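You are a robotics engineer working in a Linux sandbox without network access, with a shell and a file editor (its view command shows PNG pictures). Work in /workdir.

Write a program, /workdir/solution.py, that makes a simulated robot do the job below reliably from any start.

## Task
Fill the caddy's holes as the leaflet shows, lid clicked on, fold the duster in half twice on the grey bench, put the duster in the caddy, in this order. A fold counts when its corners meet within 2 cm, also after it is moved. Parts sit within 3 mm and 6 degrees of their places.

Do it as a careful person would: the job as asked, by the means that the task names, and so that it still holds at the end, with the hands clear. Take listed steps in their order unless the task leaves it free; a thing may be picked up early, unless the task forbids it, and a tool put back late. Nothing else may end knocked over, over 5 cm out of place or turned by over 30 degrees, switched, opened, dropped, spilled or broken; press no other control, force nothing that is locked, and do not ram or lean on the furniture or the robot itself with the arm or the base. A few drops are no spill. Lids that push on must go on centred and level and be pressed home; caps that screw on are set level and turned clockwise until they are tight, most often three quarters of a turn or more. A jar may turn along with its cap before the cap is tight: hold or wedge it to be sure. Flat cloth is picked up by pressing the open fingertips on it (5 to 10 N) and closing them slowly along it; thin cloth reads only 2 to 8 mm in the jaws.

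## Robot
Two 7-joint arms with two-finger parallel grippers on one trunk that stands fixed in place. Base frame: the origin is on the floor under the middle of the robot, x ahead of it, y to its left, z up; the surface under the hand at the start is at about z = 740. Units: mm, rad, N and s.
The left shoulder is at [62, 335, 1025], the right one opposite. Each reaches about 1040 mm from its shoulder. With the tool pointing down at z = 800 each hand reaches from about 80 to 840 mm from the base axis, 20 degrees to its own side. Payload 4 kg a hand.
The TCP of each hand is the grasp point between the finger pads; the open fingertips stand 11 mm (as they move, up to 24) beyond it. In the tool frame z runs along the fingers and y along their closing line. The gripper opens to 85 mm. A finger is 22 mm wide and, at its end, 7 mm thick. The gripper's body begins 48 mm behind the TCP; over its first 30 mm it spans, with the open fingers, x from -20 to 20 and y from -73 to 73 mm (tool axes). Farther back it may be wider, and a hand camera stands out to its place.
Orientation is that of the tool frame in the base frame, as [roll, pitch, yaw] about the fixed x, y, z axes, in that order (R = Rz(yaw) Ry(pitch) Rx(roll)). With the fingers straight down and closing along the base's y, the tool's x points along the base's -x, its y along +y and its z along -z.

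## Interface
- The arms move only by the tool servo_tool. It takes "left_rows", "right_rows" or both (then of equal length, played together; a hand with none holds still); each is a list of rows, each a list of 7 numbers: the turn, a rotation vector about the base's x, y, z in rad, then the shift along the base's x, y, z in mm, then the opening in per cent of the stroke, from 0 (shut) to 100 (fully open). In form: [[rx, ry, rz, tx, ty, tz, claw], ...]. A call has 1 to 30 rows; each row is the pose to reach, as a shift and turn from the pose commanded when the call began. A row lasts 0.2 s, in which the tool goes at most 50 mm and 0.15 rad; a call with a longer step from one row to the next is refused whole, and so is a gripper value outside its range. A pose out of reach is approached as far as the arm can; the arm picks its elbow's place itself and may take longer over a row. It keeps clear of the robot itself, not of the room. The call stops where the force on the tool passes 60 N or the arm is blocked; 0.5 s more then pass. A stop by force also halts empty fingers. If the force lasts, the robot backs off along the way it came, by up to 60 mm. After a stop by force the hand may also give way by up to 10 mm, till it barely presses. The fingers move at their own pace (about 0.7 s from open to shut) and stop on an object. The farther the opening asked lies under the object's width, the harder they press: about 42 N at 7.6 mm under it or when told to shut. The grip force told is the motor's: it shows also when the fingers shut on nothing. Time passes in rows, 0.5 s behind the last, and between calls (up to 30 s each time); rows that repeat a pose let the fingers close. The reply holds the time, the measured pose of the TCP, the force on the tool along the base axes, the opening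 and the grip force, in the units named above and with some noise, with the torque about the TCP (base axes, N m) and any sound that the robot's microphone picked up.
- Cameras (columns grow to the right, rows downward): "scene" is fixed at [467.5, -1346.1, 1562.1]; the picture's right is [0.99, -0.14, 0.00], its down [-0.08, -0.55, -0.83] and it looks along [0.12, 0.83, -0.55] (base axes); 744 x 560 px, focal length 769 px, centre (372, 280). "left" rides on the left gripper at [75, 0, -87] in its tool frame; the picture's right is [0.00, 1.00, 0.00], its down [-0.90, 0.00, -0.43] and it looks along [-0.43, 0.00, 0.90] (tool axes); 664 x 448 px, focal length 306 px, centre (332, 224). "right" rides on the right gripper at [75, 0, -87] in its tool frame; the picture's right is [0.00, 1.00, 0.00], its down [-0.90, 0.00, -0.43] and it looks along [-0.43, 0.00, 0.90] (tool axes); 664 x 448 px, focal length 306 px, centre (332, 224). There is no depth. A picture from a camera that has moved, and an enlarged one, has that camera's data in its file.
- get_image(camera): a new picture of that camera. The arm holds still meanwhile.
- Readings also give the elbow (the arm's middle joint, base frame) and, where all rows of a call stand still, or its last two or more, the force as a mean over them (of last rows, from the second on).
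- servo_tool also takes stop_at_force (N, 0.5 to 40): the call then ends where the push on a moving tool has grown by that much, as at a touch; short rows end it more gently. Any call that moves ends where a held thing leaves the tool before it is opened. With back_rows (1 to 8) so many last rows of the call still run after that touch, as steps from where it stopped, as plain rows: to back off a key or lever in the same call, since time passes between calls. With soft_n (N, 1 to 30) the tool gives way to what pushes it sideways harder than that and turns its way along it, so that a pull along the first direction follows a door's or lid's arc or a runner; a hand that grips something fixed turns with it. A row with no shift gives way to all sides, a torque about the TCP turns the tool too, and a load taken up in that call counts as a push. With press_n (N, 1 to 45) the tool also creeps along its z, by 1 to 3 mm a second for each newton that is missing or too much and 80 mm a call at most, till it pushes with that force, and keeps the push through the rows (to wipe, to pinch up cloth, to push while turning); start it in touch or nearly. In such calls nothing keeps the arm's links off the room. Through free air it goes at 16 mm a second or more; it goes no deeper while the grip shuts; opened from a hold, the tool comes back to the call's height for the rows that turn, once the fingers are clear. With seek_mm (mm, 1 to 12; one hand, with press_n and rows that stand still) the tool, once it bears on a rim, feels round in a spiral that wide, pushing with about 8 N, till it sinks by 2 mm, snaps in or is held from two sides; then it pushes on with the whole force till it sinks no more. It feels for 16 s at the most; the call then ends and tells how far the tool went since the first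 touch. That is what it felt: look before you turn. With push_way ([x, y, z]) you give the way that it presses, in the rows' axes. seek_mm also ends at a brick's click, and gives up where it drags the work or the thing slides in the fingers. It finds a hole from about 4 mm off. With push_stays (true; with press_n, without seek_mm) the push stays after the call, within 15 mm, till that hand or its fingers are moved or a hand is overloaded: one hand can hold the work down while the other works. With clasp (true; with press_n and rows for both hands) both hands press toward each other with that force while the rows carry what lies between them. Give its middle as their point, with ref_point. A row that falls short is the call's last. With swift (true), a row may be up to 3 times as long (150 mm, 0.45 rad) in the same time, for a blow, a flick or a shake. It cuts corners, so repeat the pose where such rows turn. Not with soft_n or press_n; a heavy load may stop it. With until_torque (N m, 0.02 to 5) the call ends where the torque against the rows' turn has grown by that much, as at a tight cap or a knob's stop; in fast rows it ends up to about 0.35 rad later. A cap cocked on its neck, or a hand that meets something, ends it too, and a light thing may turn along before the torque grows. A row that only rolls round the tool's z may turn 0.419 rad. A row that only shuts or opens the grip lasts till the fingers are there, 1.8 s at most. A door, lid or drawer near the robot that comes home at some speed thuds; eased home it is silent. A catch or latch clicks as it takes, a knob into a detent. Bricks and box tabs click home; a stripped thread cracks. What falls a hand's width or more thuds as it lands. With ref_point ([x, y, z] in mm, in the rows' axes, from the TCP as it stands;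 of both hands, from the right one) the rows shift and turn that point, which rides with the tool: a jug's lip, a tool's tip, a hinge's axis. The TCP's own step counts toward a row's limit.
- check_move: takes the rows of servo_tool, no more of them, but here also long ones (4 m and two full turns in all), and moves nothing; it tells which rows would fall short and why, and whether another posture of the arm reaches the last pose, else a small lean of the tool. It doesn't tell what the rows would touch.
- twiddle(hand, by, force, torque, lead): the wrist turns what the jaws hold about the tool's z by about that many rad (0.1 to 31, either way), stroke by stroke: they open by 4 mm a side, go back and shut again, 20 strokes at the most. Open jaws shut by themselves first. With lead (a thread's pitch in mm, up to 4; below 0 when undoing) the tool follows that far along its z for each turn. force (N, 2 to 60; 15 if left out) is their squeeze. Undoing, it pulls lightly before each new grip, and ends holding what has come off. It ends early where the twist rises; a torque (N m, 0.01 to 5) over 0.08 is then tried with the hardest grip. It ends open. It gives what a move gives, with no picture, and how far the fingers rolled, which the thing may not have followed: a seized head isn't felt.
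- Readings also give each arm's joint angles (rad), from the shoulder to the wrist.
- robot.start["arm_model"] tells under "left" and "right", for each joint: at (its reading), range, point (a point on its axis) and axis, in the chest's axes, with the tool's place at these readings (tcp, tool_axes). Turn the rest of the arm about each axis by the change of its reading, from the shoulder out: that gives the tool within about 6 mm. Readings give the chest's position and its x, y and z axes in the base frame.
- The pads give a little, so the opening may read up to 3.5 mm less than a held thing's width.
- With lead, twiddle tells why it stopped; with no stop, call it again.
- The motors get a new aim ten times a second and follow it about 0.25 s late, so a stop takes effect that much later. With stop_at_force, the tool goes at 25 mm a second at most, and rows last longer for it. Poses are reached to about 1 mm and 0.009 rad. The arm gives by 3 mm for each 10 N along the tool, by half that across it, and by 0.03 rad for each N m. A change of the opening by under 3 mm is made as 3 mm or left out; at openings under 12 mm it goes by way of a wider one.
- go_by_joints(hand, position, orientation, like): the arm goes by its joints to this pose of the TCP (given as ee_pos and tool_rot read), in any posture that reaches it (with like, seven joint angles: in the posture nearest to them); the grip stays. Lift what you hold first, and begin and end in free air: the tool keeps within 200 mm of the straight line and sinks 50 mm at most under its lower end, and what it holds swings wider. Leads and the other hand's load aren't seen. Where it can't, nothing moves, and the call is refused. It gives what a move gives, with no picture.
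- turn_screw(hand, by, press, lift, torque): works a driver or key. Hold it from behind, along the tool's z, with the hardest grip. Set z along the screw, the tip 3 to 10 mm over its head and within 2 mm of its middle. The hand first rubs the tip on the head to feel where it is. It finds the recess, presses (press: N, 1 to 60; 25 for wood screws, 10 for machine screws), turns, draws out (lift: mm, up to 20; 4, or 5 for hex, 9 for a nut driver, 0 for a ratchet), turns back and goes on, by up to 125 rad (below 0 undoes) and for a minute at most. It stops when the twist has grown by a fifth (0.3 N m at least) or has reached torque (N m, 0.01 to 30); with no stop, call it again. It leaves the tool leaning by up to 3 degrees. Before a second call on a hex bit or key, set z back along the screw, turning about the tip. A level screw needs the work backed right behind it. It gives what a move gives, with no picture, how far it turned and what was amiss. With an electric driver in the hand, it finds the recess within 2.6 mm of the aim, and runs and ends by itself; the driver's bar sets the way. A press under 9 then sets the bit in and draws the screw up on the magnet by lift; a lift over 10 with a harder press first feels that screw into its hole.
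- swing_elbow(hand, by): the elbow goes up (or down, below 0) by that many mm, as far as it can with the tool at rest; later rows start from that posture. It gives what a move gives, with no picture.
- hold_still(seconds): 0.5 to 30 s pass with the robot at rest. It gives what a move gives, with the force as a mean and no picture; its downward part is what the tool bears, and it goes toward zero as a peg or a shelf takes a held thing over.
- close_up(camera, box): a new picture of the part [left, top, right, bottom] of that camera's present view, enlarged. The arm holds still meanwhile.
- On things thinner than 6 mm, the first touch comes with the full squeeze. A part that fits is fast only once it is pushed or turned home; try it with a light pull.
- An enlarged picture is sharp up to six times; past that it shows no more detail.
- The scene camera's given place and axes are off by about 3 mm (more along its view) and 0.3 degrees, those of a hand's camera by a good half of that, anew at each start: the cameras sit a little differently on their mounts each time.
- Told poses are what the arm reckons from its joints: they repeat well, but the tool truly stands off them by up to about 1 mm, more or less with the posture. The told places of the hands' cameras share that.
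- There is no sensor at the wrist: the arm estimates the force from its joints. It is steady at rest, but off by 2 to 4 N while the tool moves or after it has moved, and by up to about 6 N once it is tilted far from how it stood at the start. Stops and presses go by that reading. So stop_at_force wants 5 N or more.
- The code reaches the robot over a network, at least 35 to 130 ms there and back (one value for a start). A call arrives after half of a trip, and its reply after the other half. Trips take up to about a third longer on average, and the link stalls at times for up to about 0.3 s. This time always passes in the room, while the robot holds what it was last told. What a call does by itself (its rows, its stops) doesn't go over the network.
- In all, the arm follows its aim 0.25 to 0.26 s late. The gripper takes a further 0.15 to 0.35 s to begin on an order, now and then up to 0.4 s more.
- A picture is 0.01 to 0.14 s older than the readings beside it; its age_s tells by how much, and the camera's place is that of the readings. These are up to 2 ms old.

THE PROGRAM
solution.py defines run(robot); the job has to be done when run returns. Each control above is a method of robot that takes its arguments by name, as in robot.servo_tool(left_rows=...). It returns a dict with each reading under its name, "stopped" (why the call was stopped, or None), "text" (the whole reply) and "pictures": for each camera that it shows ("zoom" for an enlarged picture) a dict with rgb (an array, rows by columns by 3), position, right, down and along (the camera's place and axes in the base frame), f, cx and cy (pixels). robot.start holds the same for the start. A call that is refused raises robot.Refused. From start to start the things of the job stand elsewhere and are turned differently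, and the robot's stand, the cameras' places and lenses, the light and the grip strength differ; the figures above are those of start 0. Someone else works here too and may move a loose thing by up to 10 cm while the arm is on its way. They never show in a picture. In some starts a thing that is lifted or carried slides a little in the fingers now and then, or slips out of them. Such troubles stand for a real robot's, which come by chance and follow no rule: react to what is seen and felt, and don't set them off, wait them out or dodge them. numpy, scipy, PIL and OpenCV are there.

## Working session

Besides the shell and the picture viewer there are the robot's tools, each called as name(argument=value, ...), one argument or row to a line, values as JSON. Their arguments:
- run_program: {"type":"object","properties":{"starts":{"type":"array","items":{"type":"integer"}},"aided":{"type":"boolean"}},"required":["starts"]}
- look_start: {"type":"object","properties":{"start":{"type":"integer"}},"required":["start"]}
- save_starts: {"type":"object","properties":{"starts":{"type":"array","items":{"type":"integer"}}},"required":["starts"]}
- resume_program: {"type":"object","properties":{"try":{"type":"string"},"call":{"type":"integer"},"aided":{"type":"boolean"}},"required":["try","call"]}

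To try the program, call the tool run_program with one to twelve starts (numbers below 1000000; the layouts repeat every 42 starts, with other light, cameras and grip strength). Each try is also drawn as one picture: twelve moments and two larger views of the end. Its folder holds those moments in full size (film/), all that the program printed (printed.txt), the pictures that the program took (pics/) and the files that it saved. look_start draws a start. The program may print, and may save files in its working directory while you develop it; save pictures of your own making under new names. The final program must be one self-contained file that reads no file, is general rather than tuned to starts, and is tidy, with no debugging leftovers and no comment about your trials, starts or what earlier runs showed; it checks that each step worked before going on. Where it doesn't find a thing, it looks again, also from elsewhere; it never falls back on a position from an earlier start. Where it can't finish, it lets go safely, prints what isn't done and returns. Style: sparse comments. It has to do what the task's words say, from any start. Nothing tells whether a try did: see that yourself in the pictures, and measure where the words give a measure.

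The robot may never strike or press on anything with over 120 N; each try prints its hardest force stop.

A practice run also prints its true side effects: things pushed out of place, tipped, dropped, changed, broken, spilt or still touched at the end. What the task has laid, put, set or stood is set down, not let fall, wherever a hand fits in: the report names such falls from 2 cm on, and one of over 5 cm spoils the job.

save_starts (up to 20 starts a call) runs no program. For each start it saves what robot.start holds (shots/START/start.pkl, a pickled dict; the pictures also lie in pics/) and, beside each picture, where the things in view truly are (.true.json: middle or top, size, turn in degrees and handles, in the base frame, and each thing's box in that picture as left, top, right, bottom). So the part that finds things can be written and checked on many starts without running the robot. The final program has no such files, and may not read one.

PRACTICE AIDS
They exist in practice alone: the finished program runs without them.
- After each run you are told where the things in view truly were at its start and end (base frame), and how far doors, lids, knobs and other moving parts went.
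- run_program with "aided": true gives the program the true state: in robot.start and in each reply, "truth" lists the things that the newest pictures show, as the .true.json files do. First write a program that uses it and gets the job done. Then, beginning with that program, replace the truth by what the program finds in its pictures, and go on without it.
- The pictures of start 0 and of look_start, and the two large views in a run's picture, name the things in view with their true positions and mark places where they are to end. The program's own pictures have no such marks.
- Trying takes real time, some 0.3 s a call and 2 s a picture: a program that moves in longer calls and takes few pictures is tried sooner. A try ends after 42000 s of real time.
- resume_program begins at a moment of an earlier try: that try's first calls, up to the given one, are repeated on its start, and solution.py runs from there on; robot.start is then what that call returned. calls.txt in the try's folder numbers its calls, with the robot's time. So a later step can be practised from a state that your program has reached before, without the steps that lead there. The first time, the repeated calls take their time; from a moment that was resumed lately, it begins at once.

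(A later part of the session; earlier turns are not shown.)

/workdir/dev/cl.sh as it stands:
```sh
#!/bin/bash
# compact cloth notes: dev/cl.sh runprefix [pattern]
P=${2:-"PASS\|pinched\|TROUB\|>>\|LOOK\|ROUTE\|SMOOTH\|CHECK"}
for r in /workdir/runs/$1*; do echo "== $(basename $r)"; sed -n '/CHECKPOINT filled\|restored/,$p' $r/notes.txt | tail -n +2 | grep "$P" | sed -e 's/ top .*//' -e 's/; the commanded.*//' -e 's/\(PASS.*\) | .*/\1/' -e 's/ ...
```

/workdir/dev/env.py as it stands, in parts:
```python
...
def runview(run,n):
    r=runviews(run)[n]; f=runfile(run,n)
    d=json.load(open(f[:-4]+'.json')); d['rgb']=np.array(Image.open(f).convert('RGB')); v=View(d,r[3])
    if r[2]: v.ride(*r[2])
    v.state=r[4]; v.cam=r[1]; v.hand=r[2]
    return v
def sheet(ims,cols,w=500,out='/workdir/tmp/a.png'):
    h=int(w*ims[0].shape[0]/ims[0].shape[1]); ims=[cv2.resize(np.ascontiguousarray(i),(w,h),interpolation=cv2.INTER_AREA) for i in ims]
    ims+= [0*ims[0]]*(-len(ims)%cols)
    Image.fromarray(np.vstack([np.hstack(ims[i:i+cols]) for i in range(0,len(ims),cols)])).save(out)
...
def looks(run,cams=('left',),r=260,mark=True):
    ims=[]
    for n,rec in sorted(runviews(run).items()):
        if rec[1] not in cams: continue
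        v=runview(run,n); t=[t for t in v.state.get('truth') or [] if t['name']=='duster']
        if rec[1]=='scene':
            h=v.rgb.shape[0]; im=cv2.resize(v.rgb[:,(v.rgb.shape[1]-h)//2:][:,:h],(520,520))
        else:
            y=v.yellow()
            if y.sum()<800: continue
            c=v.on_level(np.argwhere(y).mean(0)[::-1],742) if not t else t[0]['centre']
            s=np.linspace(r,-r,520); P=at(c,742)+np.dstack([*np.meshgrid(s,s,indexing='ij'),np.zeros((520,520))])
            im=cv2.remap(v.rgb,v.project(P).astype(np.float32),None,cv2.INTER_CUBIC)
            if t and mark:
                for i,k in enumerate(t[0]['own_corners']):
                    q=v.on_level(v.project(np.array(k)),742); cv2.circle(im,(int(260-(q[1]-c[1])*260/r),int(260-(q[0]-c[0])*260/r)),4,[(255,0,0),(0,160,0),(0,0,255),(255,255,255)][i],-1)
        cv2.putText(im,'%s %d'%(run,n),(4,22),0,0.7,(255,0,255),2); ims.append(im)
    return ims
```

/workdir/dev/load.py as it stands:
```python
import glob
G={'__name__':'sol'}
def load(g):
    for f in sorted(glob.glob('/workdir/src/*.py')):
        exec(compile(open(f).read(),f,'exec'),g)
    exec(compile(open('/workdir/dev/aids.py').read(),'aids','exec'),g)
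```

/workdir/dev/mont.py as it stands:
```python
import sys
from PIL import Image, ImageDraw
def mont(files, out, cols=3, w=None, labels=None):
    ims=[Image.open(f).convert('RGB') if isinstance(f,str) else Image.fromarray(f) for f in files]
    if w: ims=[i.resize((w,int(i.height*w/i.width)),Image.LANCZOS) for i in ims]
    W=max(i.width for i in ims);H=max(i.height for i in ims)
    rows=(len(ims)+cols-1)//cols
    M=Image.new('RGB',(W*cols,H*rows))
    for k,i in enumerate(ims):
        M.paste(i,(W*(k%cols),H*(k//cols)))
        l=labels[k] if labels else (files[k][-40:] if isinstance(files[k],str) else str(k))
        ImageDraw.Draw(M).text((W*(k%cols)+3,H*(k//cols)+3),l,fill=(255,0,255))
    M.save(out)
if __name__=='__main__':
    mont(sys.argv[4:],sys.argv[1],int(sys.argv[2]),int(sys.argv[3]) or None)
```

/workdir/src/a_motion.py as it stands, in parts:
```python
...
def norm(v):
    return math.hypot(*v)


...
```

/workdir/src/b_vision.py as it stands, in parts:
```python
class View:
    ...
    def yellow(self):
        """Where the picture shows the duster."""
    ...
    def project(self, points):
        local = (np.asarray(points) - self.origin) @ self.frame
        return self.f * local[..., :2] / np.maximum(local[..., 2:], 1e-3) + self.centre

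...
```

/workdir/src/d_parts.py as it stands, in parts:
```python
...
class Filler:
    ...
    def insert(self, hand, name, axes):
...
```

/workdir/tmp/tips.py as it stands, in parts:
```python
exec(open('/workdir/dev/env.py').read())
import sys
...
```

```bash
cd /workdir && W=200 dev/cl.sh 019 | head -120
```

```text
== 019_start12
104 LOOK 0.19|P r 5.73 [(2,12,3.8)]|110 pinched 68 10 [14.4] [14.4] [0.0]
120 LOOK 0.41|P rl 5.69 [(2,3,2.2),(1,2,3.0)]|125 >> row 4 (right hand): lost|126 pinched 56 10 [37.7,36.4] [0.0,0.0] [0.2,0.0]|128 TROUBLE is not in the jaws
133 LOOK 0.40|P r 6.57 [(2,3,1.8)]|139 pinched 56 6 [0.0] [0.0] [-0.0]|140 TROUBLE is not in the jaws
145 LOOK 0.42|P r 5.43 [(2,5,1.5)]|151 pinched 80 10 [2.0] [2.0] [-0.0]
161 LOOK 0.43|P l 4.03 [(0,3,0.9)]|167 pinched 68 6 [2.0] [2.0] [0.0]
178 LOOK 0.45|P l 4.98 [(0,1,2.4)]|184 pinched 68 6 [4.1] [2.0] [0.0]
194 LOOK 0.29|P rl 6.96 [(3,33,3.1),(0,0,2.6)]|200 pinched 80 6 [5.2,4.3] [2.8,2.4] [0.0,-0.0]
214 LOOK 0.22|P l 5.80 [(0,3,4.0)]|220 pinched 80 10 [6.4] [2.8] [-0.0]
230 LOOK 0.26|P r 6.78 [(3,17,2.4)]|236 pinched 68 6 [14.4] [2.8] [0.0]
249 LOOK 0.27|P l 6.36 [(2,1,1.7)]|255 pinched 68 6 [4.3] [1.5] [0.0]|

== 019_start21
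103 LOOK 0.17|P l 8.15 [(0,36,3.9)]|109 pinched 80 10 [12.7] [6.5] [0.0]
122 LOOK 0.20|P r 6.32 [(2,56,5.0)]|128 pinched 80 10 [13.3] [12.7] [-0.0]
138 LOOK 0.27|P l 5.25 [(3,36,2.1)]|144 pinched 68 10 [7.3] [2.9] [-0.0]
154 LOOK 0.44|P r 5.13 [(3,2,1.0)]|160 pinched 80 6 [2.3] [2.3] [0.0]
170 LOOK 0.39|P l 7.16 [(1,1,1.8)]|176 pinched 80 6 [2.1] [2.1] [0.0]
186 LOOK 0.58|P r 5.55 [(3,2,1.2)]|192 pinched 80 10 [2.3] [2.3] [0.0]
202 LOOK 0.61|P r 7.48 [(3,54,2.5)]|208 pinched 68 6 [2.9] [2.3] [0.0]
218 LOOK 0.57|P l 5.16 [(0,80,1.9)]|224 pinched 80 10 [6.8] [2.3] [-0.0]
235 LOOK 0.38|P r 5.64 [(3,18,2.4)]|241 pinched 56 10 [2.3] [2.3] [0.0]
252 LOOK 0.40|P l 5.63 [(0,67,1.4)]|258 pinched 68 6 [2.9] [2.9] [0.0]|

== 019_start23
108 LOOK 0.20|P l 5.62 [(0,36,3.7)]|114 pinched 56 10 [10.0] [4.3] [0.0]
125 LOOK 0.33|P r 5.69 [(2,3,2.2)]|131 pinched 68 10 [1.9] [1.9] [0.0]
141 LOOK 0.43|P l 7.03 [(0,5,3.5)]|147 pinched 56 10 [1.6] [1.6] [0.0]
157 LOOK 0.42|P l 4.53 [(0,2,1.8)]|163 pinched 56 10 [4.8] [1.9] [0.0]
173 LOOK 0.41|P r 4.70 [(3,124,1.6)]|179 pinched 80 6 [3.6] [3.1] [0.0]
190 LOOK 0.31|P rl 6.56 [(2,66,3.0),(0,4,2.8)]|196 pinched 56 6 [4.8,1.9] [4.3,1.9] [-0.0,0.0]
210 LOOK 0.33|P lr 5.45 [(0,53,3.4),(3,2,1.1)]|216 pinched 80 6 [2.9,2.4] [2.4,2.4] [0.2,0.2]
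230 LOOK 0.31|P r 5.85 [(1,104,1.5)]|236 pinched 56 10 [6.8] [2.4] [0.0]
247 LOOK 0.29|P l 5.67 [(0,4,2.4)]|253 pinched 56 10 [1.6] [1.6] [0.0]
263 LOOK 0.39|P lr 5.98 [(0,5,3.5),(1,65,2.1)]|269 pinched 80 10 [1.9,3.1] [1.9,2.4] [-0.0,0.0]|

== 019_start28
159 LOOK 0.21|P l 6.78 [(2,14,3.3)]|165 pinched 56 6 [4.4] [3.2] [0.0]
176 LOOK 0.39|P r 4.20 [(0,2,1.4)]|182 pinched 56 10 [3.2] [2.0] [-0.0]
192 LOOK 0.38|P r 6.03 [(0,0,1.8)]|198 pinched 56 6 [0.8] [0.8] [-0.0]|200 >> row 23 (right hand): lost|200 TROUBLE is not in the jaws
208 LOOK 0.22|P l 6.52 [(0,16,2.2)]|214 pinched 68 10 [2.0] [2.0] [0.0]
224 LOOK 0.39|P l 6.00 [(0,23,2.9)]|230 pinched 80 10 [5.2] [2.4] [0.0]
240 LOOK 0.36|P r 7.19 [(2,36,2.3)]|246 pinched 80 6 [15.9] [15.9] [-0.0]
256 LOOK 0.28|P l 7.31 [(0,15,3.4)]|262 pinched 80 6 [4.0] [2.4] [0.0]
272 LOOK 0.30|P l 7.52 [(0,17,3.7)]|278 pinched 80 6 [2.4] [2.4] [0.0]
288 LOOK 0.28|P lr 7.57 [(0,61,3.5),(2,35,3.4)]|294 pinched 68 10 [3.6,3.6] [3.2,3.2] [0.0,-0.0]
308 LOOK 0.27|P l 6.52 [(0,18,3.0)]|314 pinched 80 6 [5.2] [2.4] [0.0]|

== 019_start4
102 LOOK 0.17|P r 5.59 [(2,16,3.7)]|108 pinched 68 10 [2.3] [2.3] [-0.0]
118 LOOK 0.26|P rl 7.36 [(2,61,5.3),(0,38,1.5)]|124 pinched 80 6 [5.9,12.5] [2.3,12.5] [-0.0,-0.0]
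135 LOOK 0.49|P r 6.12 [(2,48,4.2)]|141 pinched 56 6 [3.6] [3.6] [0.0]
151 LOOK 0.41|P l 6.55 [(0,8,3.3)]|157 pinched 56 10 [3.3] [3.3] [0.0]
167 LOOK 0.33|P l 4.67 [(0,9,2.4)]|173 pinched 68 6 [2.6] [2.6] [0.0]
183 LOOK 0.42|P r 7.07 [(2,3,1.6)]|189 pinched 68 10 [2.0] [2.0] [0.0]
199 LOOK 0.38|P l 7.52 [(0,7,2.6)]|205 pinched 56 6 [3.6] [3.6] [-0.0]
215 LOOK 0.37|P r 5.70 [(2,97,2.6)]|221 pinched 56 10 [2.3] [2.0] [0.0]
232 LOOK 0.35|P l 6.80 [(0,4,2.8)]|238 pinched 68 10 [2.0] [2.0] [-0.0]
248 LOOK 0.43|P r 4.57 [(2,3,2.4)]|254 pinched 56 6 [6.3] [2.0] [-0.0]|

== 019_start41
102 LOOK 0.19|P l 8.18 [(2,1,3.6)]|108 pinched 80 6 [9.9] [8.8] [0.0]
119 LOOK 0.35|P lr 7.07 [(2,31,4.6),(1,47,1.8)]|125 pinched 56 10 [5.6,5.1] [2.4,3.2] [0.0,0.0]
137 LOOK 0.39|P l 6.10 [(2,4,0.9)]|143 pinched 56 10 [4.5] [1.9] [0.0]
154 LOOK 0.41|P r 6.52 [(0,1,1.9)]|160 pinched 80 6 [2.9] [2.9] [0.0]
170 LOOK 0.51|P l 5.71 [(2,3,3.9)]|176 pinched 80 10 [4.5] [1.9] [-0.0]
186 LOOK 0.36|P r 4.91 [(0,2,2.9)]|192 pinched 80 6 [5.6] [1.9] [0.0]
202 LOOK 0.38|P l 6.50 [(2,2,3.6)]|208 pinched 56 6 [2.4] [2.4] [0.0]
218 LOOK 0.34|P r 4.85 [(1,92,1.6)]|224 pinched 68 6 [6.4] [2.9] [0.0]
234 LOOK 0.43|P rl 4.01 [(0,5,2.5),(3,3,1.1)]|240 pinched 68 10 [1.9,14.7] [1.9,14.4] [0.0,-0.0]
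251 LOOK 0.87|P lr 4.66 [(3,5,2.1),(2,5,1.6)]|257 pinched 80 10 [1.9,1.9] [1.9,1.9] [0.0,0.2]|259 TROUBLE the arms have no room to carry the duster|

== 019_start5
135 LOOK 0.19|P r 7.35 [(2,37,4.0)]|141 pinched 68 6 [15.2] [15.2] [0.2]
151 LOOK 0.27|P l 5.44 [(0,11,3.1)]|157 pinched 80 10 [7.6] [6.4] [-0.0]
167 LOOK 0.32|P r 4.99 [(2,2,2.1)]|173 pinched 68 6 [2.0] [2.0] [0.0]
183 LOOK 0.51|P lr 5.84 [(3,4,3.5),(2,2,1.7)]|189 pinched 80 6 [6.4,7.2] [2.8,2.4] [0.0,0.0]
203 LOOK 0.39|P rl 6.76 [(2,2,3.4),(1,3,2.2)]|209 pinched 68 10 [6.8,14.8] [2.4,14.8] [0.0,-0.0]|211 TROUBLE the arms have no room to carry the duster
216 LOOK 0.42|P l 5.82 [(0,5,2.8)]|222 pinched 68 6 [4.8] [2.0] [0.0]
232 LOOK 0.31|P l 5.50 [(0,18,3.3)]|238 pinched 56 10 [3.6] [3.2] [-0.0]
248 LOOK 0.35|P l 6.07 [(0,16,2.9)]|254 pinched 80 6 [6.8] [2.8] [-0.0]
264 LOOK 0.31|P r 6.19 [(2,5,2.0)]|270 pinched 80 6 [11.2] [4.0] [0.0]
280 LOOK 0.49|P l 5.13 [(0,7,2.2)]|286 pinched 68 10 [5.6] [2.4] [0.0]|

== 019_start6
147 LOOK 0.19|P l 5.42 [(2,14,3.3)]|153 pinched 56 6 [11.5] [1.9] [-0.0]
164 LOOK 0.46|P rl 6.90 [(0,79,1.8),(2,55,4.5)]|170 pinched 56 6 [2.9,8.4] [2.9,2.9] [-0.0,0.0]
181 LOOK 0.48|P lr 5.34 [(3,17,1.7),(0,0,3.1)]|187 pinched 68 10 [8.4,7.6] [2.4,2.9] [-0.0,0.0]
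201 LOOK 0.32|P l 7.34 [(2,3,2.2)]|207 pinched 68 6 [1.9] [1.9] [0.0]
217 LOOK 0.43|P r 5.39 [(0,3,2.7)]|223 pinched 56 6 [1.9] [1.9] [0.0]
233 LOOK 0.34|P l 4.83 [(2,2,2.9)]|239 pinched 80 6 [7.6] [3.1] [0.0]
249 LOOK 0.31|P lr 5.67 [(3,63,3.1),(0,1,2.0)]|255 pinched 68 10 [3.1,7.9] [2.9,3.1] [-0.0,-0.0]
269 LOOK 0.21|P r 7.16 [(0,7,3.0)]|275 pinched 80 6 [7.2] [3.1] [0.0]
285 LOOK 0.27|P l 7.77 [(2,8,3.4)]|291 pinched 56 10 [13.7] [12.0] [-0.0]
301 LOOK 0.38|P l 5.36 [(2,5,3.5)]|307 pinched 68 6 [7.2] [1.9] [0.0]|
```

```bash
cd /workdir && cat > tmp/v.py <<'E'
import sys; sys.path.insert(0,'/workdir/dev')
from env import *
ims=[]
for r in sys.argv[3:]: 
    n0=pickle.load(open(f'/workdir/runs/{r}/cp_filled.pkl','rb'))['n'] if os.path.exists(f'/workdir/runs/{r}/cp_filled.pkl') else 0
    L=looks(r); ims+=L[-10:]
sheet(ims,int(sys.argv[1]),int(sys.argv[2]))
E
python3 tmp/v.py 5 330 019_start21 019_start41
```

```text
(no output)
```

View /workdir/tmp/a.png

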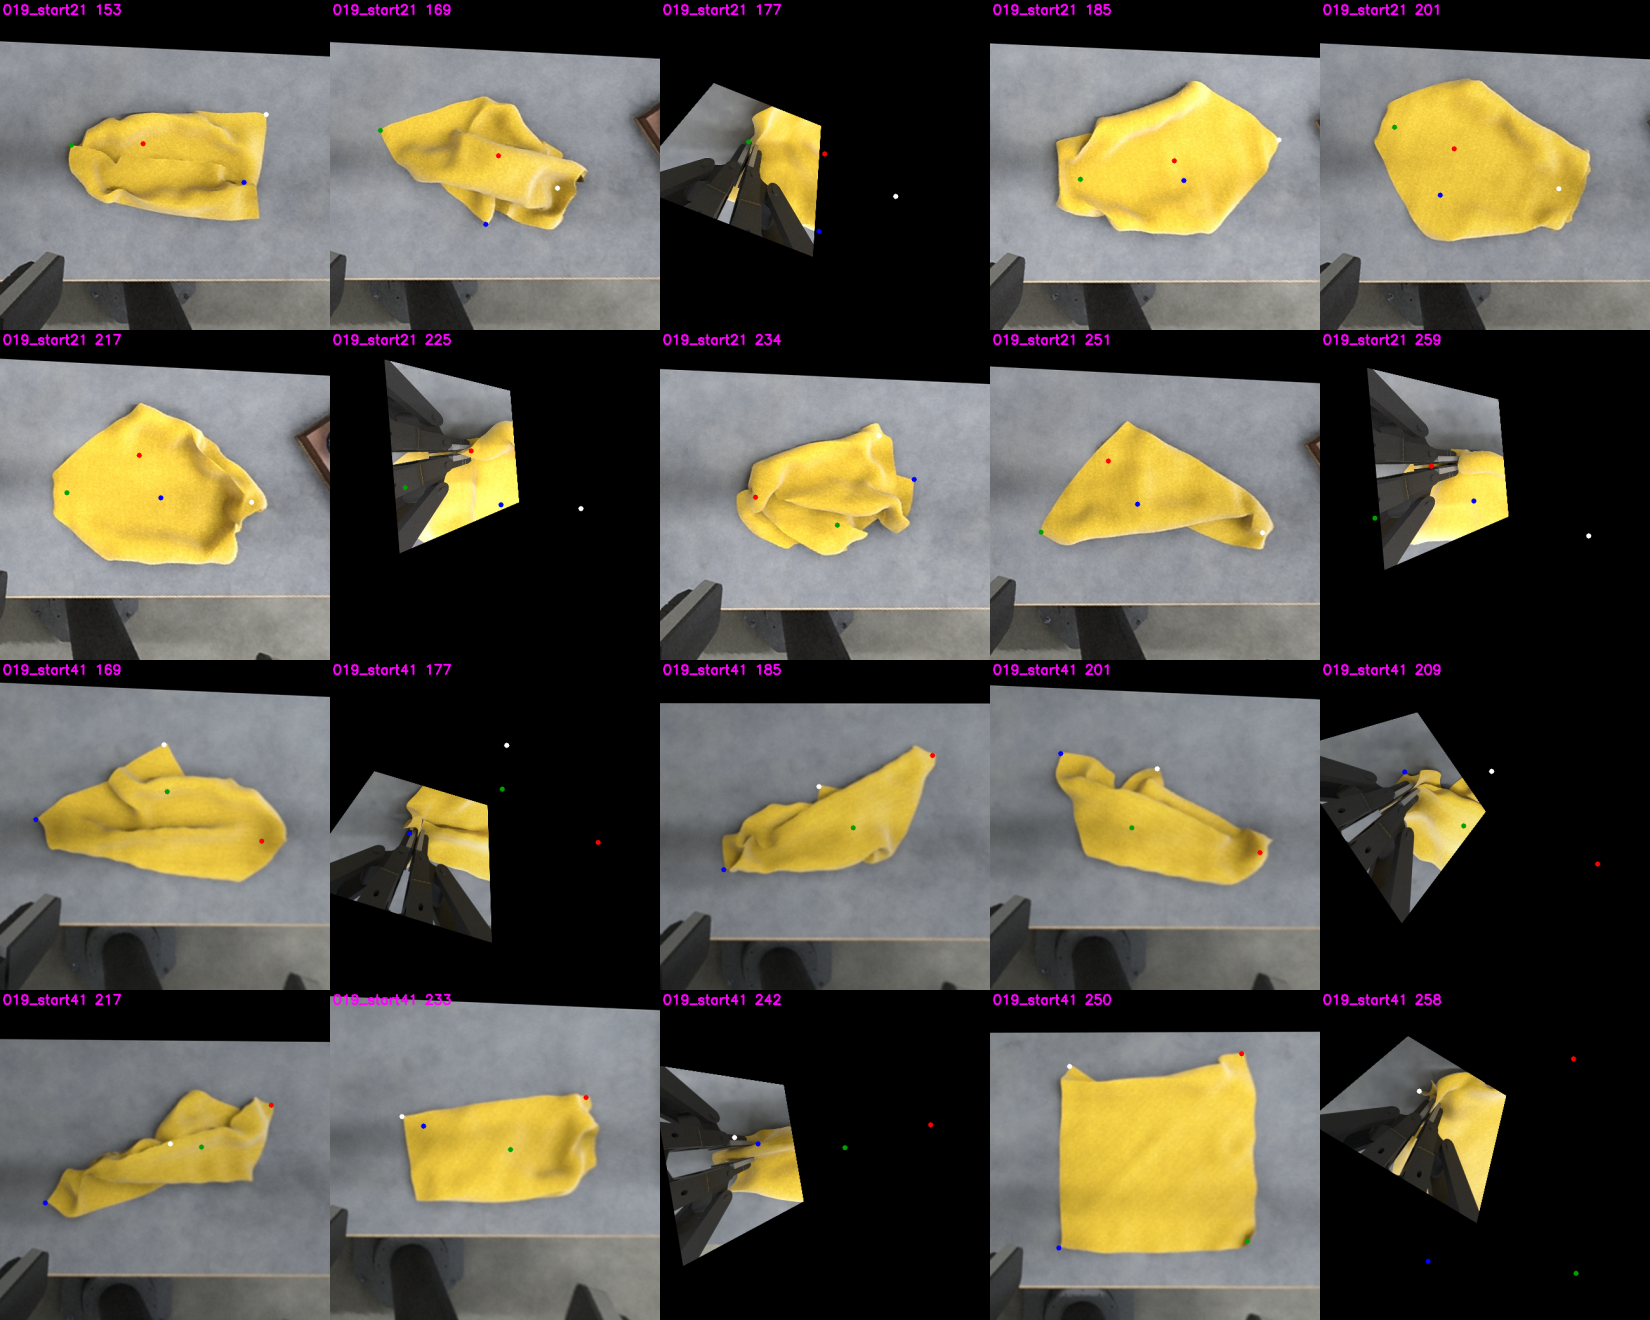

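```bash
cd /workdir
cat > tmp/t.py <<'E'
import sys; sys.path.insert(0,'/workdir/dev')
from env import *
a=runview('019_start41',250); b=runview('019_start41',258); 
print(a.rgb.shape,b.rgb.shape,b.f)
y=np.argwhere(a.yellow()).mean(0).astype(int)
A=cv2.resize(a.rgb[y[0]-112:y[0]+112,y[1]-166:y[1]+166],(830,560),interpolation=cv2.INTER_CUBIC)
def hp(im):
    g=im.astype(np.float32).mean(2); h=g-cv2.GaussianBlur(g,(0,0),8); return np.repeat(np.clip(128+12*h,0,255).astype(np.uint8)[...,None],3,2)
B=cv2.resize(b.rgb,(830,560))
sheet([A,hp(A),B,hp(B)],2,830)
E
python3 tmp/t.py
```

```text
(448, 664, 3) (448, 664, 3) 426.8
```

View /workdir/tmp/a.png

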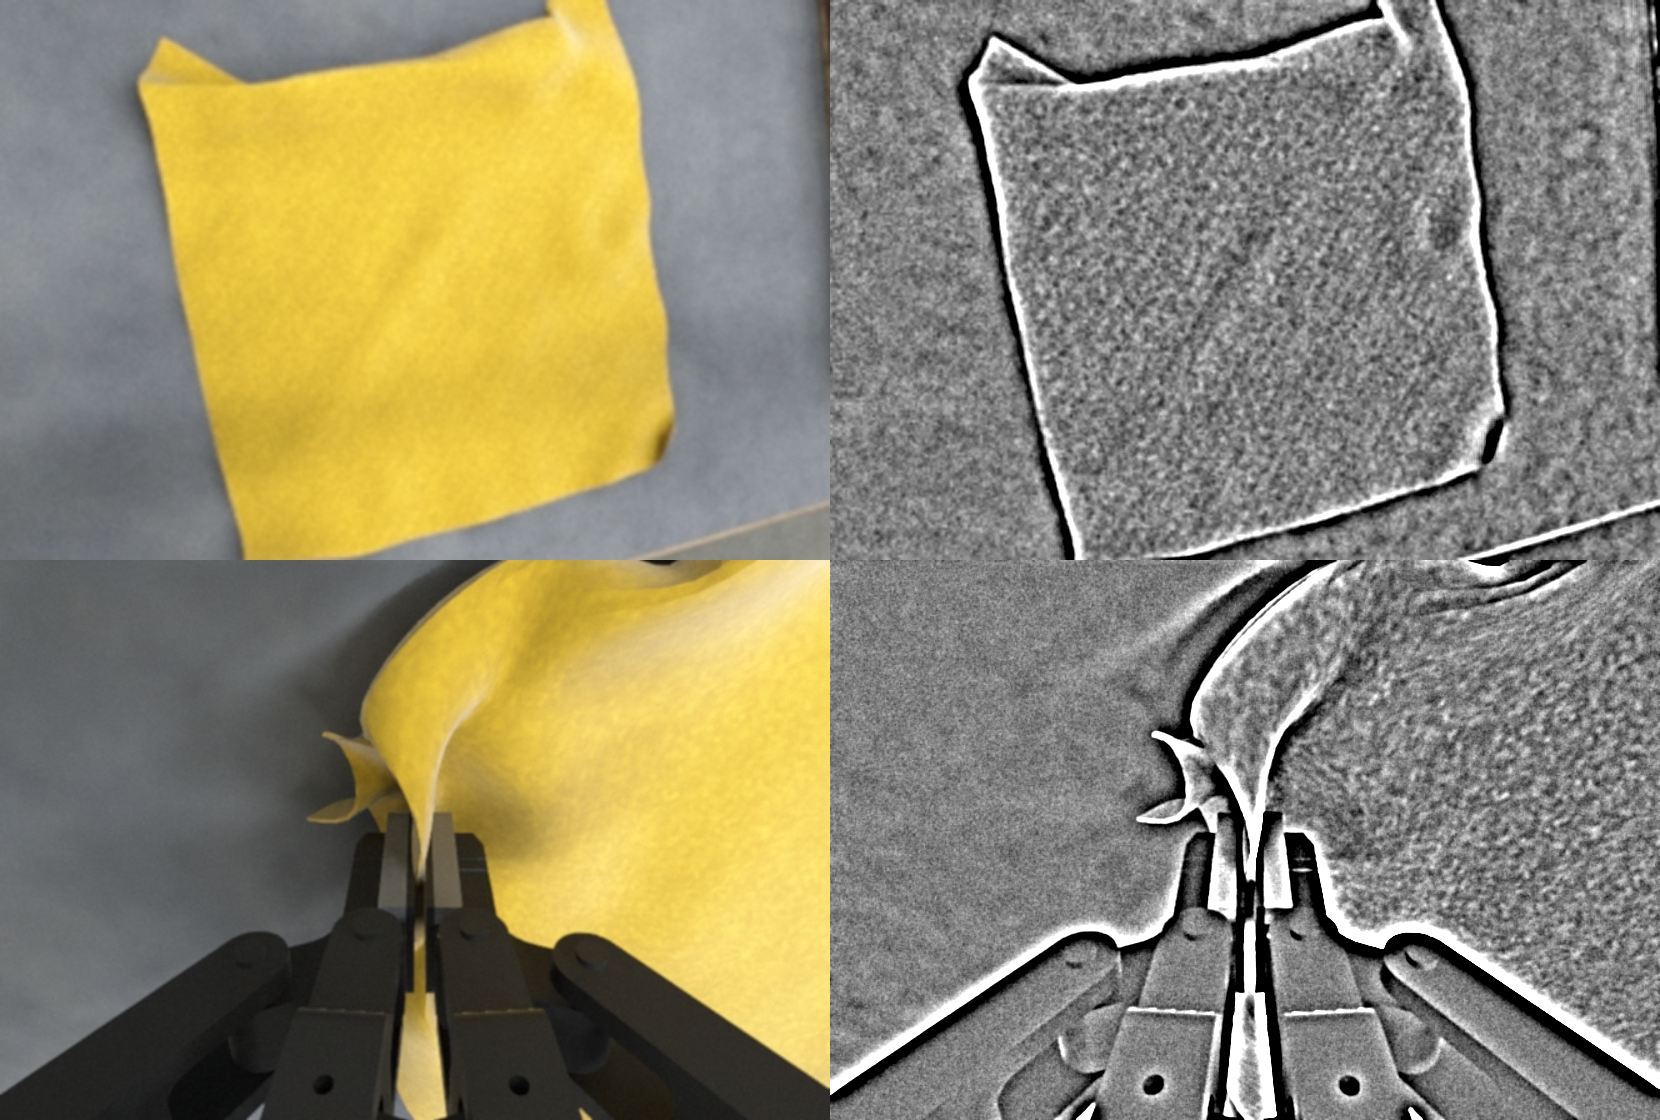

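```bash
cd /workdir && cat > tmp/t.py <<'E'
import sys; sys.path.insert(0,'/workdir/dev')
from env import *
a=runview('019_start41',250); b=runview('019_start41',251); 
t=[t for t in a.state['truth'] if t['name']=='duster'][0]; c=np.array(t['centre']); print(t)
def rect(v,z,r=110,n=440):
    s=np.linspace(r,-r,n); P=at(c,z)+np.dstack([*np.meshgrid(s,s,indexing='ij'),np.zeros((n,n))])
    g=cv2.remap(v.rgb[...,:2].astype(np.float32).mean(2),v.project(P).astype(np.float32),None,cv2.INTER_CUBIC)
    return g-cv2.GaussianBlur(g,(0,0),6)
for z in np.arange(738,750,1.):
    A,B=rect(a,z),rect(b,z)
    m=cv2.matchTemplate(A,B[10:-10,10:-10],cv2.TM_CCOEFF_NORMED); print(z,round(float(m[10,10]),2),round(float(m.max()),2),np.array(np.unravel_index(m.argmax(),m.shape))-10)
A,B=rect(a,742),rect(b,742)
F=np.fft.fft2(A*np.outer(np.hanning(440),np.hanning(440))); ac=np.fft.fftshift(np.fft.ifft2(abs(np.fft.fft2(A))**2).real); ac/=ac.max()
sp=np.fft.fftshift(abs(F)); sp=sp[110:330,110:330]
g=lambda x:np.repeat(np.clip(x,0,255).astype(np.uint8)[...,None],3,2)
sheet([g(128+15*A),g(100+500*ac),g(255*sp/sp.max())],3,560)
E
python3 tmp/t.py
```

```text
{'name': 'duster', 'centre': [578.0, -20.0, 744.0], 'corners': [[736.0, -154.0, 745.0], [718.0, 114.0, 741.0], [436.0, 133.0, 760.0], [434.0, -148.0, 751.0]], 'top_z': 767.0, 'own_corners': [[736.0, -154.0, 745.0], [447.0, -150.0, 762.0], [436.0, 133.0, 760.0], [718.0, 114.0, 741.0]], 'lies_open': 0.87}
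738.0 -0.04 0.4 [-3  9]
739.0 -0.0 0.4 [-3  7]
740.0 0.06 0.4 [-3  6]
741.0 0.14 0.4 [-3  4]
742.0 0.21 0.4 [-3  3]
743.0 0.24 0.4 [-3  1]
744.0 0.23 0.4 [-3 -1]
745.0 0.18 0.4 [-3 -2]
746.0 0.1 0.4 [-3 -4]
747.0 0.02 0.4 [-3 -5]
748.0 -0.04 0.4 [-3 -7]
749.0 -0.08 0.4 [-3 -8]
```

View /workdir/tmp/a.png

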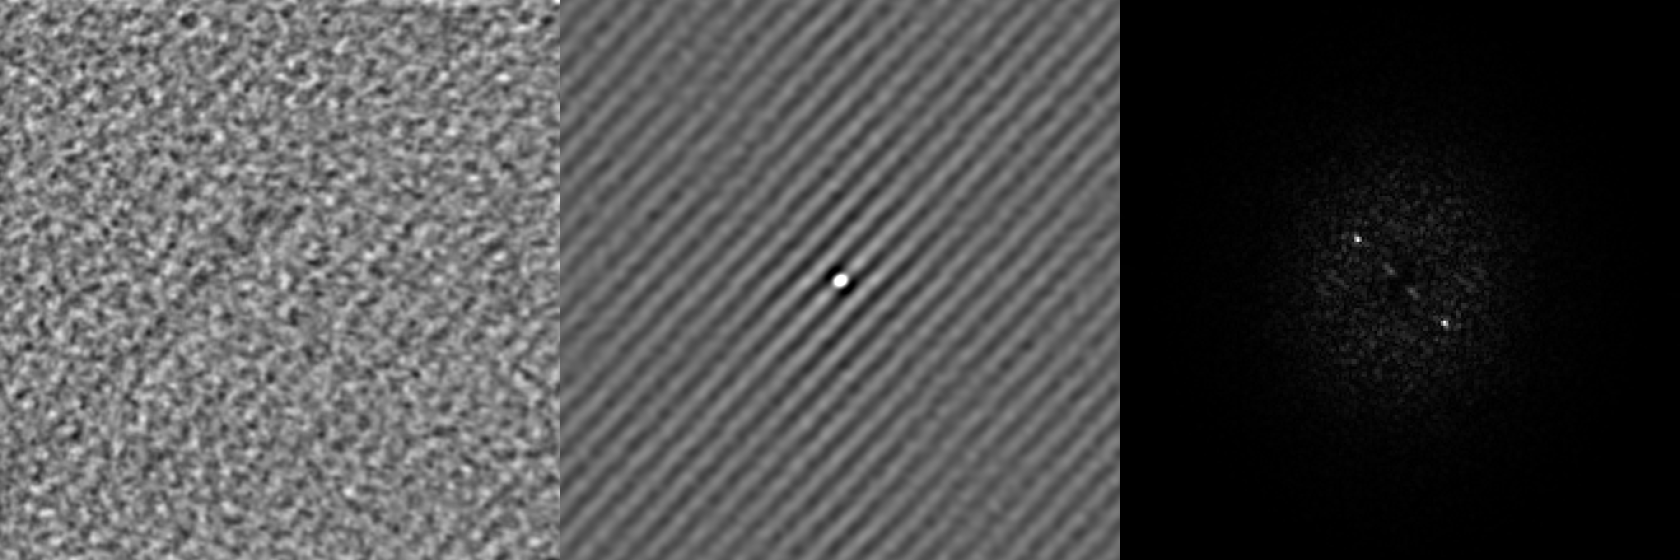

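```bash
cd /workdir
cat > tmp/v.py <<'E'
import sys; sys.path.insert(0,'/workdir/dev')
from env import *
ims=[]; k=int(sys.argv[3])
for r in sys.argv[4:]: 
    L=looks(r)[-k:]; ims+=L+[0*L[0]]*(k-len(L))
sheet(ims,int(sys.argv[1]),int(sys.argv[2]))
E
python3 - <<'E'
import re
s=open('/workdir/dev/env.py').read()
s=s.replace("            y=v.yellow()\n            if y.sum()<800: continue","            y=v.yellow()\n            if y.sum()<800 or v.origin[2]<1000: continue")
open('/workdir/dev/env.py','w').write(s)
E
python3 tmp/v.py 7 260 7 018_start5 018_start23 018_start12 018_start10 018_start13 2>&1 | tail -1; ls -d runs/018*
```

```text
FileNotFoundError: [Errno 2] No such file or directory: '/workdir/runs/018_start12/views.pkl'
runs/018_start10
runs/018_start13
runs/018_start16
runs/018_start23
runs/018_start30
runs/018_start41
runs/018_start5
runs/018_start6
```

View /workdir/tmp/a.png

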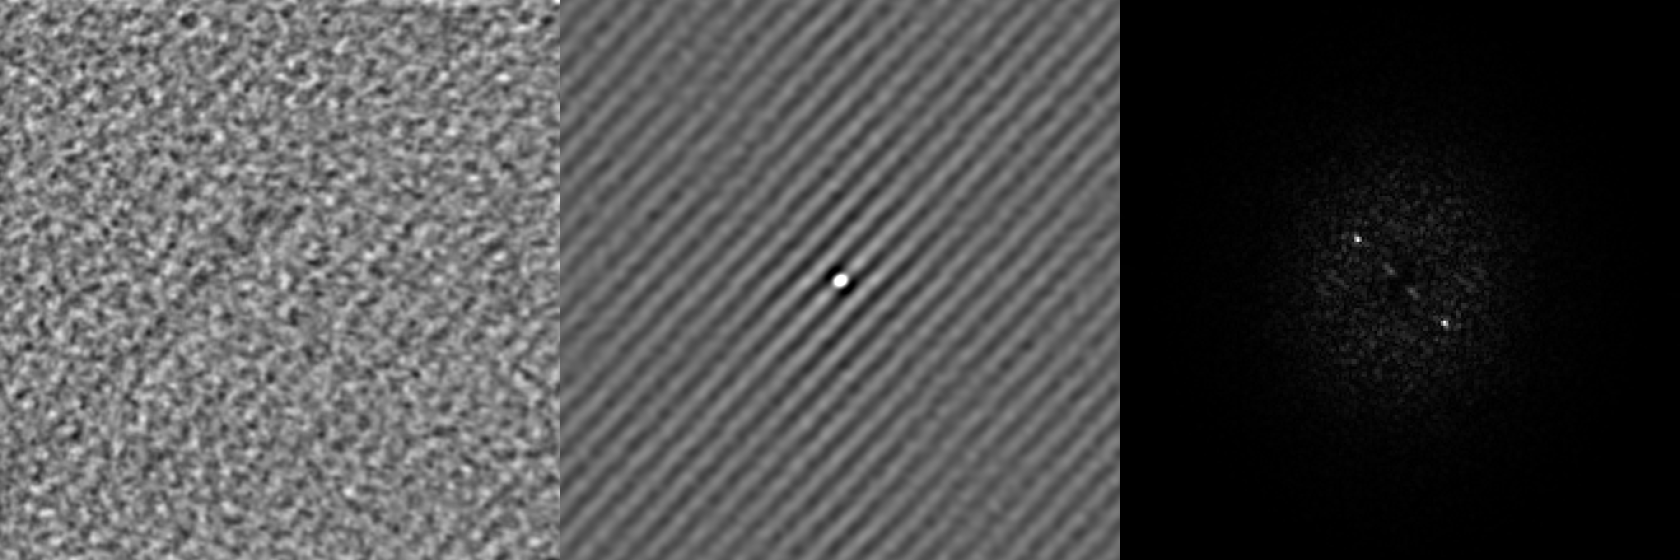

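```bash
cd /workdir && python3 tmp/v.py 7 270 7 018_start5 018_start23 018_start6 018_start10 018_start13 018_start41 2>&1 | tail -1; for r in 5 23; do grep "LOOK" runs/018_start$r/notes.txt | tail -3 | cut -c1-170; done
```

```text
[225 t406] LOOK 4 area 0.88 [[673, 125, 741], [383, 140, 743], [376, -148, 741], [655, -140, 741]] sides [265, 290, 288, 279] open 0.85 top 769.00 w 85.20 85.20
[238 t432] LOOK 5 area 0.93 [[678, 109, 741], [394, 141, 743], [379, -152, 741], [630, -114, 741]] sides [228, 285, 293, 253] open 0.86 top 771.00 w 84.80 85.20
[257 t472] LOOK 6 area 0.93 [[663, 122, 741], [384, 121, 743], [400, -94, 741], [626, -135, 740]] sides [259, 279, 215, 229] open 0.87 top 759.00 w 85.20 85.20
[182 t350] LOOK 4 area 0.90 [[377, 146, 743], [632, 127, 741], [681, -156, 741], [371, -128, 743]] sides [274, 255, 287, 311] open 0.85 top 777.00 w 85.20 85.20
[195 t378] LOOK 5 area 0.87 [[394, 153, 746], [657, 135, 751], [694, -146, 746], [385, -134, 744]] sides [287, 263, 283, 309] open 0.81 top 775.00 w 84.80 85.20
[208 t403] LOOK 6 area 0.91 [[395, 158, 758], [650, 138, 745], [680, -167, 744], [379, -129, 743]] sides [287, 256, 306, 303] open 0.84 top 766.00 w 84.80 84.80
```

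View /workdir/tmp/a.png

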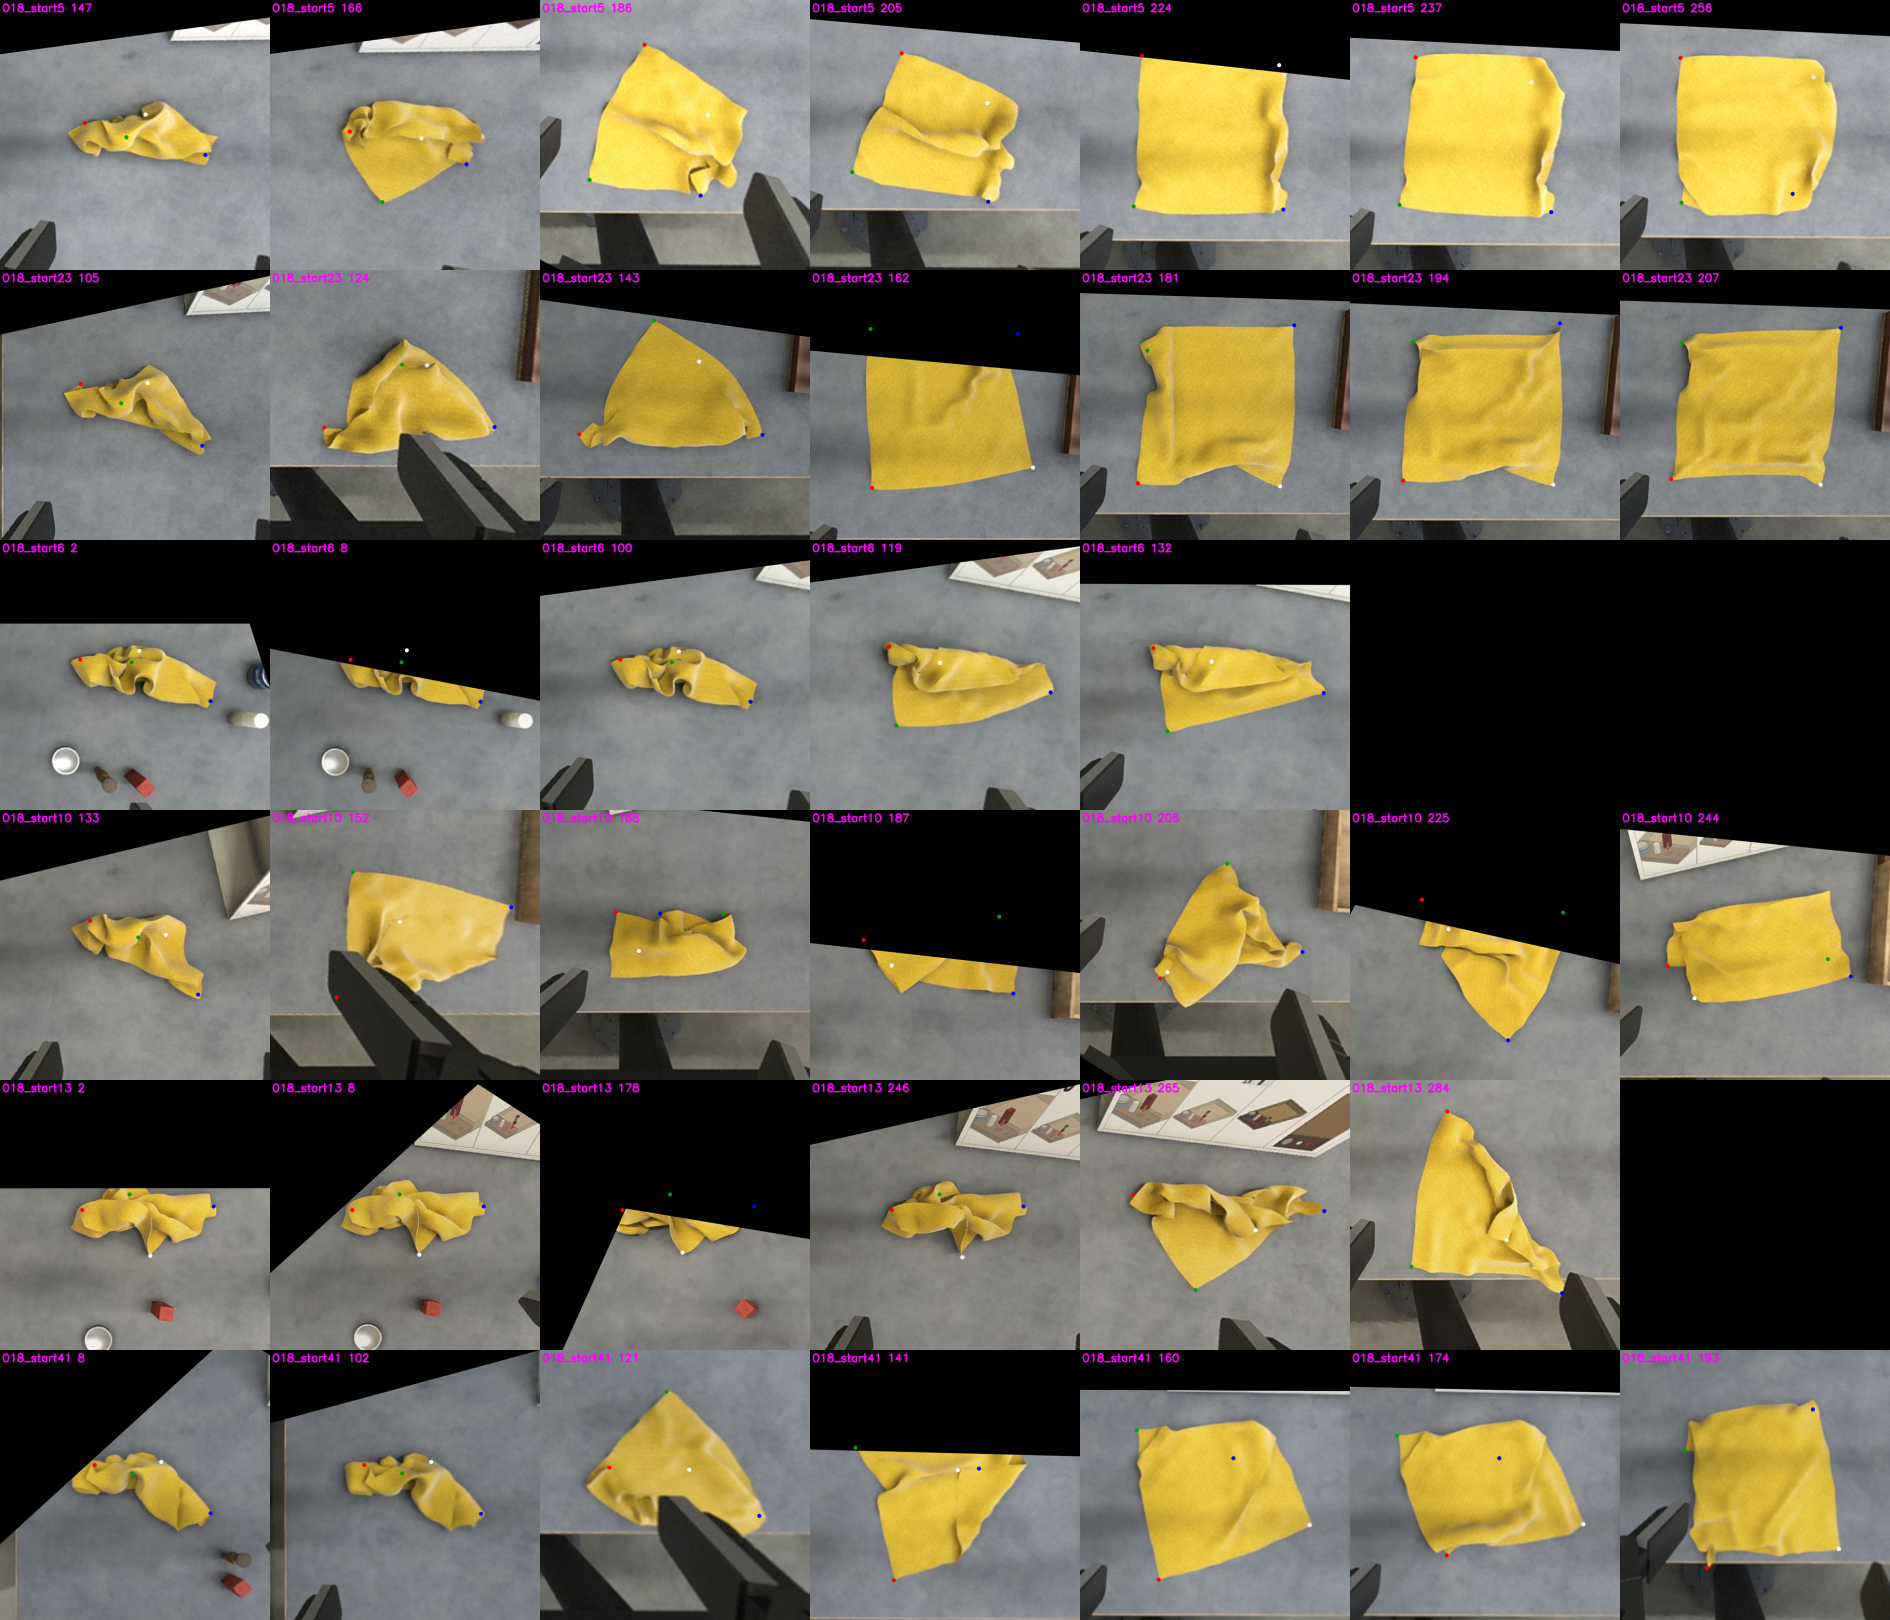

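```bash
cd /workdir && python3 - <<'E'
import re,glob,numpy as np
for f in sorted(glob.glob('runs/01[89]*/trace.txt')):
    L=open(f).read().split('\n'); out=[]
    def parse(l):
        P=[np.array(x.split(),float) for x in re.findall(r' [lr] \[([^\]]*)\]',l)]; F=[np.array(x.split(),float) for x in re.findall(r' F\[([^\]]*)\]',l)]
        d=P[1]-P[0]; n=np.linalg.norm(d); return n,F[0]@d/n,-F[1]@d/n
    for i,l in enumerate(L):
        if "'left_rows'" in l and "'right_rows'" in l and 'stop_at_force' in l:
            try: a,b=parse(L[i-1]),parse(l)
            except: continue
            out.append('%.0f(%.0f,%.0f)>%.0f(%.0f,%.0f)%s'%(*a,*b,'S' if 'stopped' in l else ''))
    print(f[5:16],' '.join(out))
E
grep -h "stopped" runs/018*/trace.txt | grep stop_at_force | grep left_rows | grep right_rows | head -2 | sed 's/.*C\[\[/C/' | cut -c1-400
```

```text
018_start10 229(0,-0)>252(3,1) 196(1,2)>223(3,3)S 231(1,-1)>243(1,-0) 215(1,1)>227(3,2) 224(0,2)>262(2,2) 274(2,2)>271(-1,0)
018_start13 201(-1,2)>230(3,4) 204(0,4)>204(1,4)S
018_start16 
018_start23 226(-1,1)>241(-1,1) 249(-1,-0)>246(0,1) 227(2,1)>228(2,-0) 258(0,-1)>247(-0,-1) 233(15,13)>232(14,13)
018_start30 228(1,-1)>249(0,-0) 196(-0,1)>209(1,1)S 214(1,-2)>221(2,-0)S 245(0,-0)>280(0,1) 230(-0,-1)>276(1,-0)
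018_start41 201(2,-1)>243(2,-1) 165(1,-1)>173(4,3)S 226(4,1)>228(4,4) 234(2,1)>234(3,-1)
018_start5/ 202(5,5)>207(8,8)S 171(-1,-0)>231(1,3)S 213(1,2)>239(6,5) 227(2,4)>228(3,4)S 235(3,4)>237(5,5)
018_start6/ 211(-2,1)>225(-1,2)
019_start12 239(1,0)>230(1,-1)
019_start21 
019_start23 214(2,0)>229(3,2) 184(1,1)>196(2,1)S 285(-1,-0)>279(0,-1)
019_start28 191(6,7)>191(4,3)S
019_start4/ 230(0,1)>253(1,2)
019_start41 245(1,-1)>249(1,-1) 233(-2,-0)>240(3,3)S
019_start5/ 216(2,2)>228(2,4)S
019_start6/ 272(-1,1)>278(0,2) 249(1,2)>250(1,2) 244(2,3)>247(4,5)
C300, -25, 1034], [358, -278, 973], [339, -251, 871], [299, -85, 1004]] stopped in row 5 (left hand): the force on the tool changed by as much as was asked; the commanded pose now lies on the row's line, as far along as the tool got
C793, 71, 838], [776, 122, 1043], [718, -107, 1059], [835, 17, 1056]] stopped in row 4 (left hand): the force on the tool changed by as much as was asked; the commanded pose now lies on the row's line, as far along as the tool got
```

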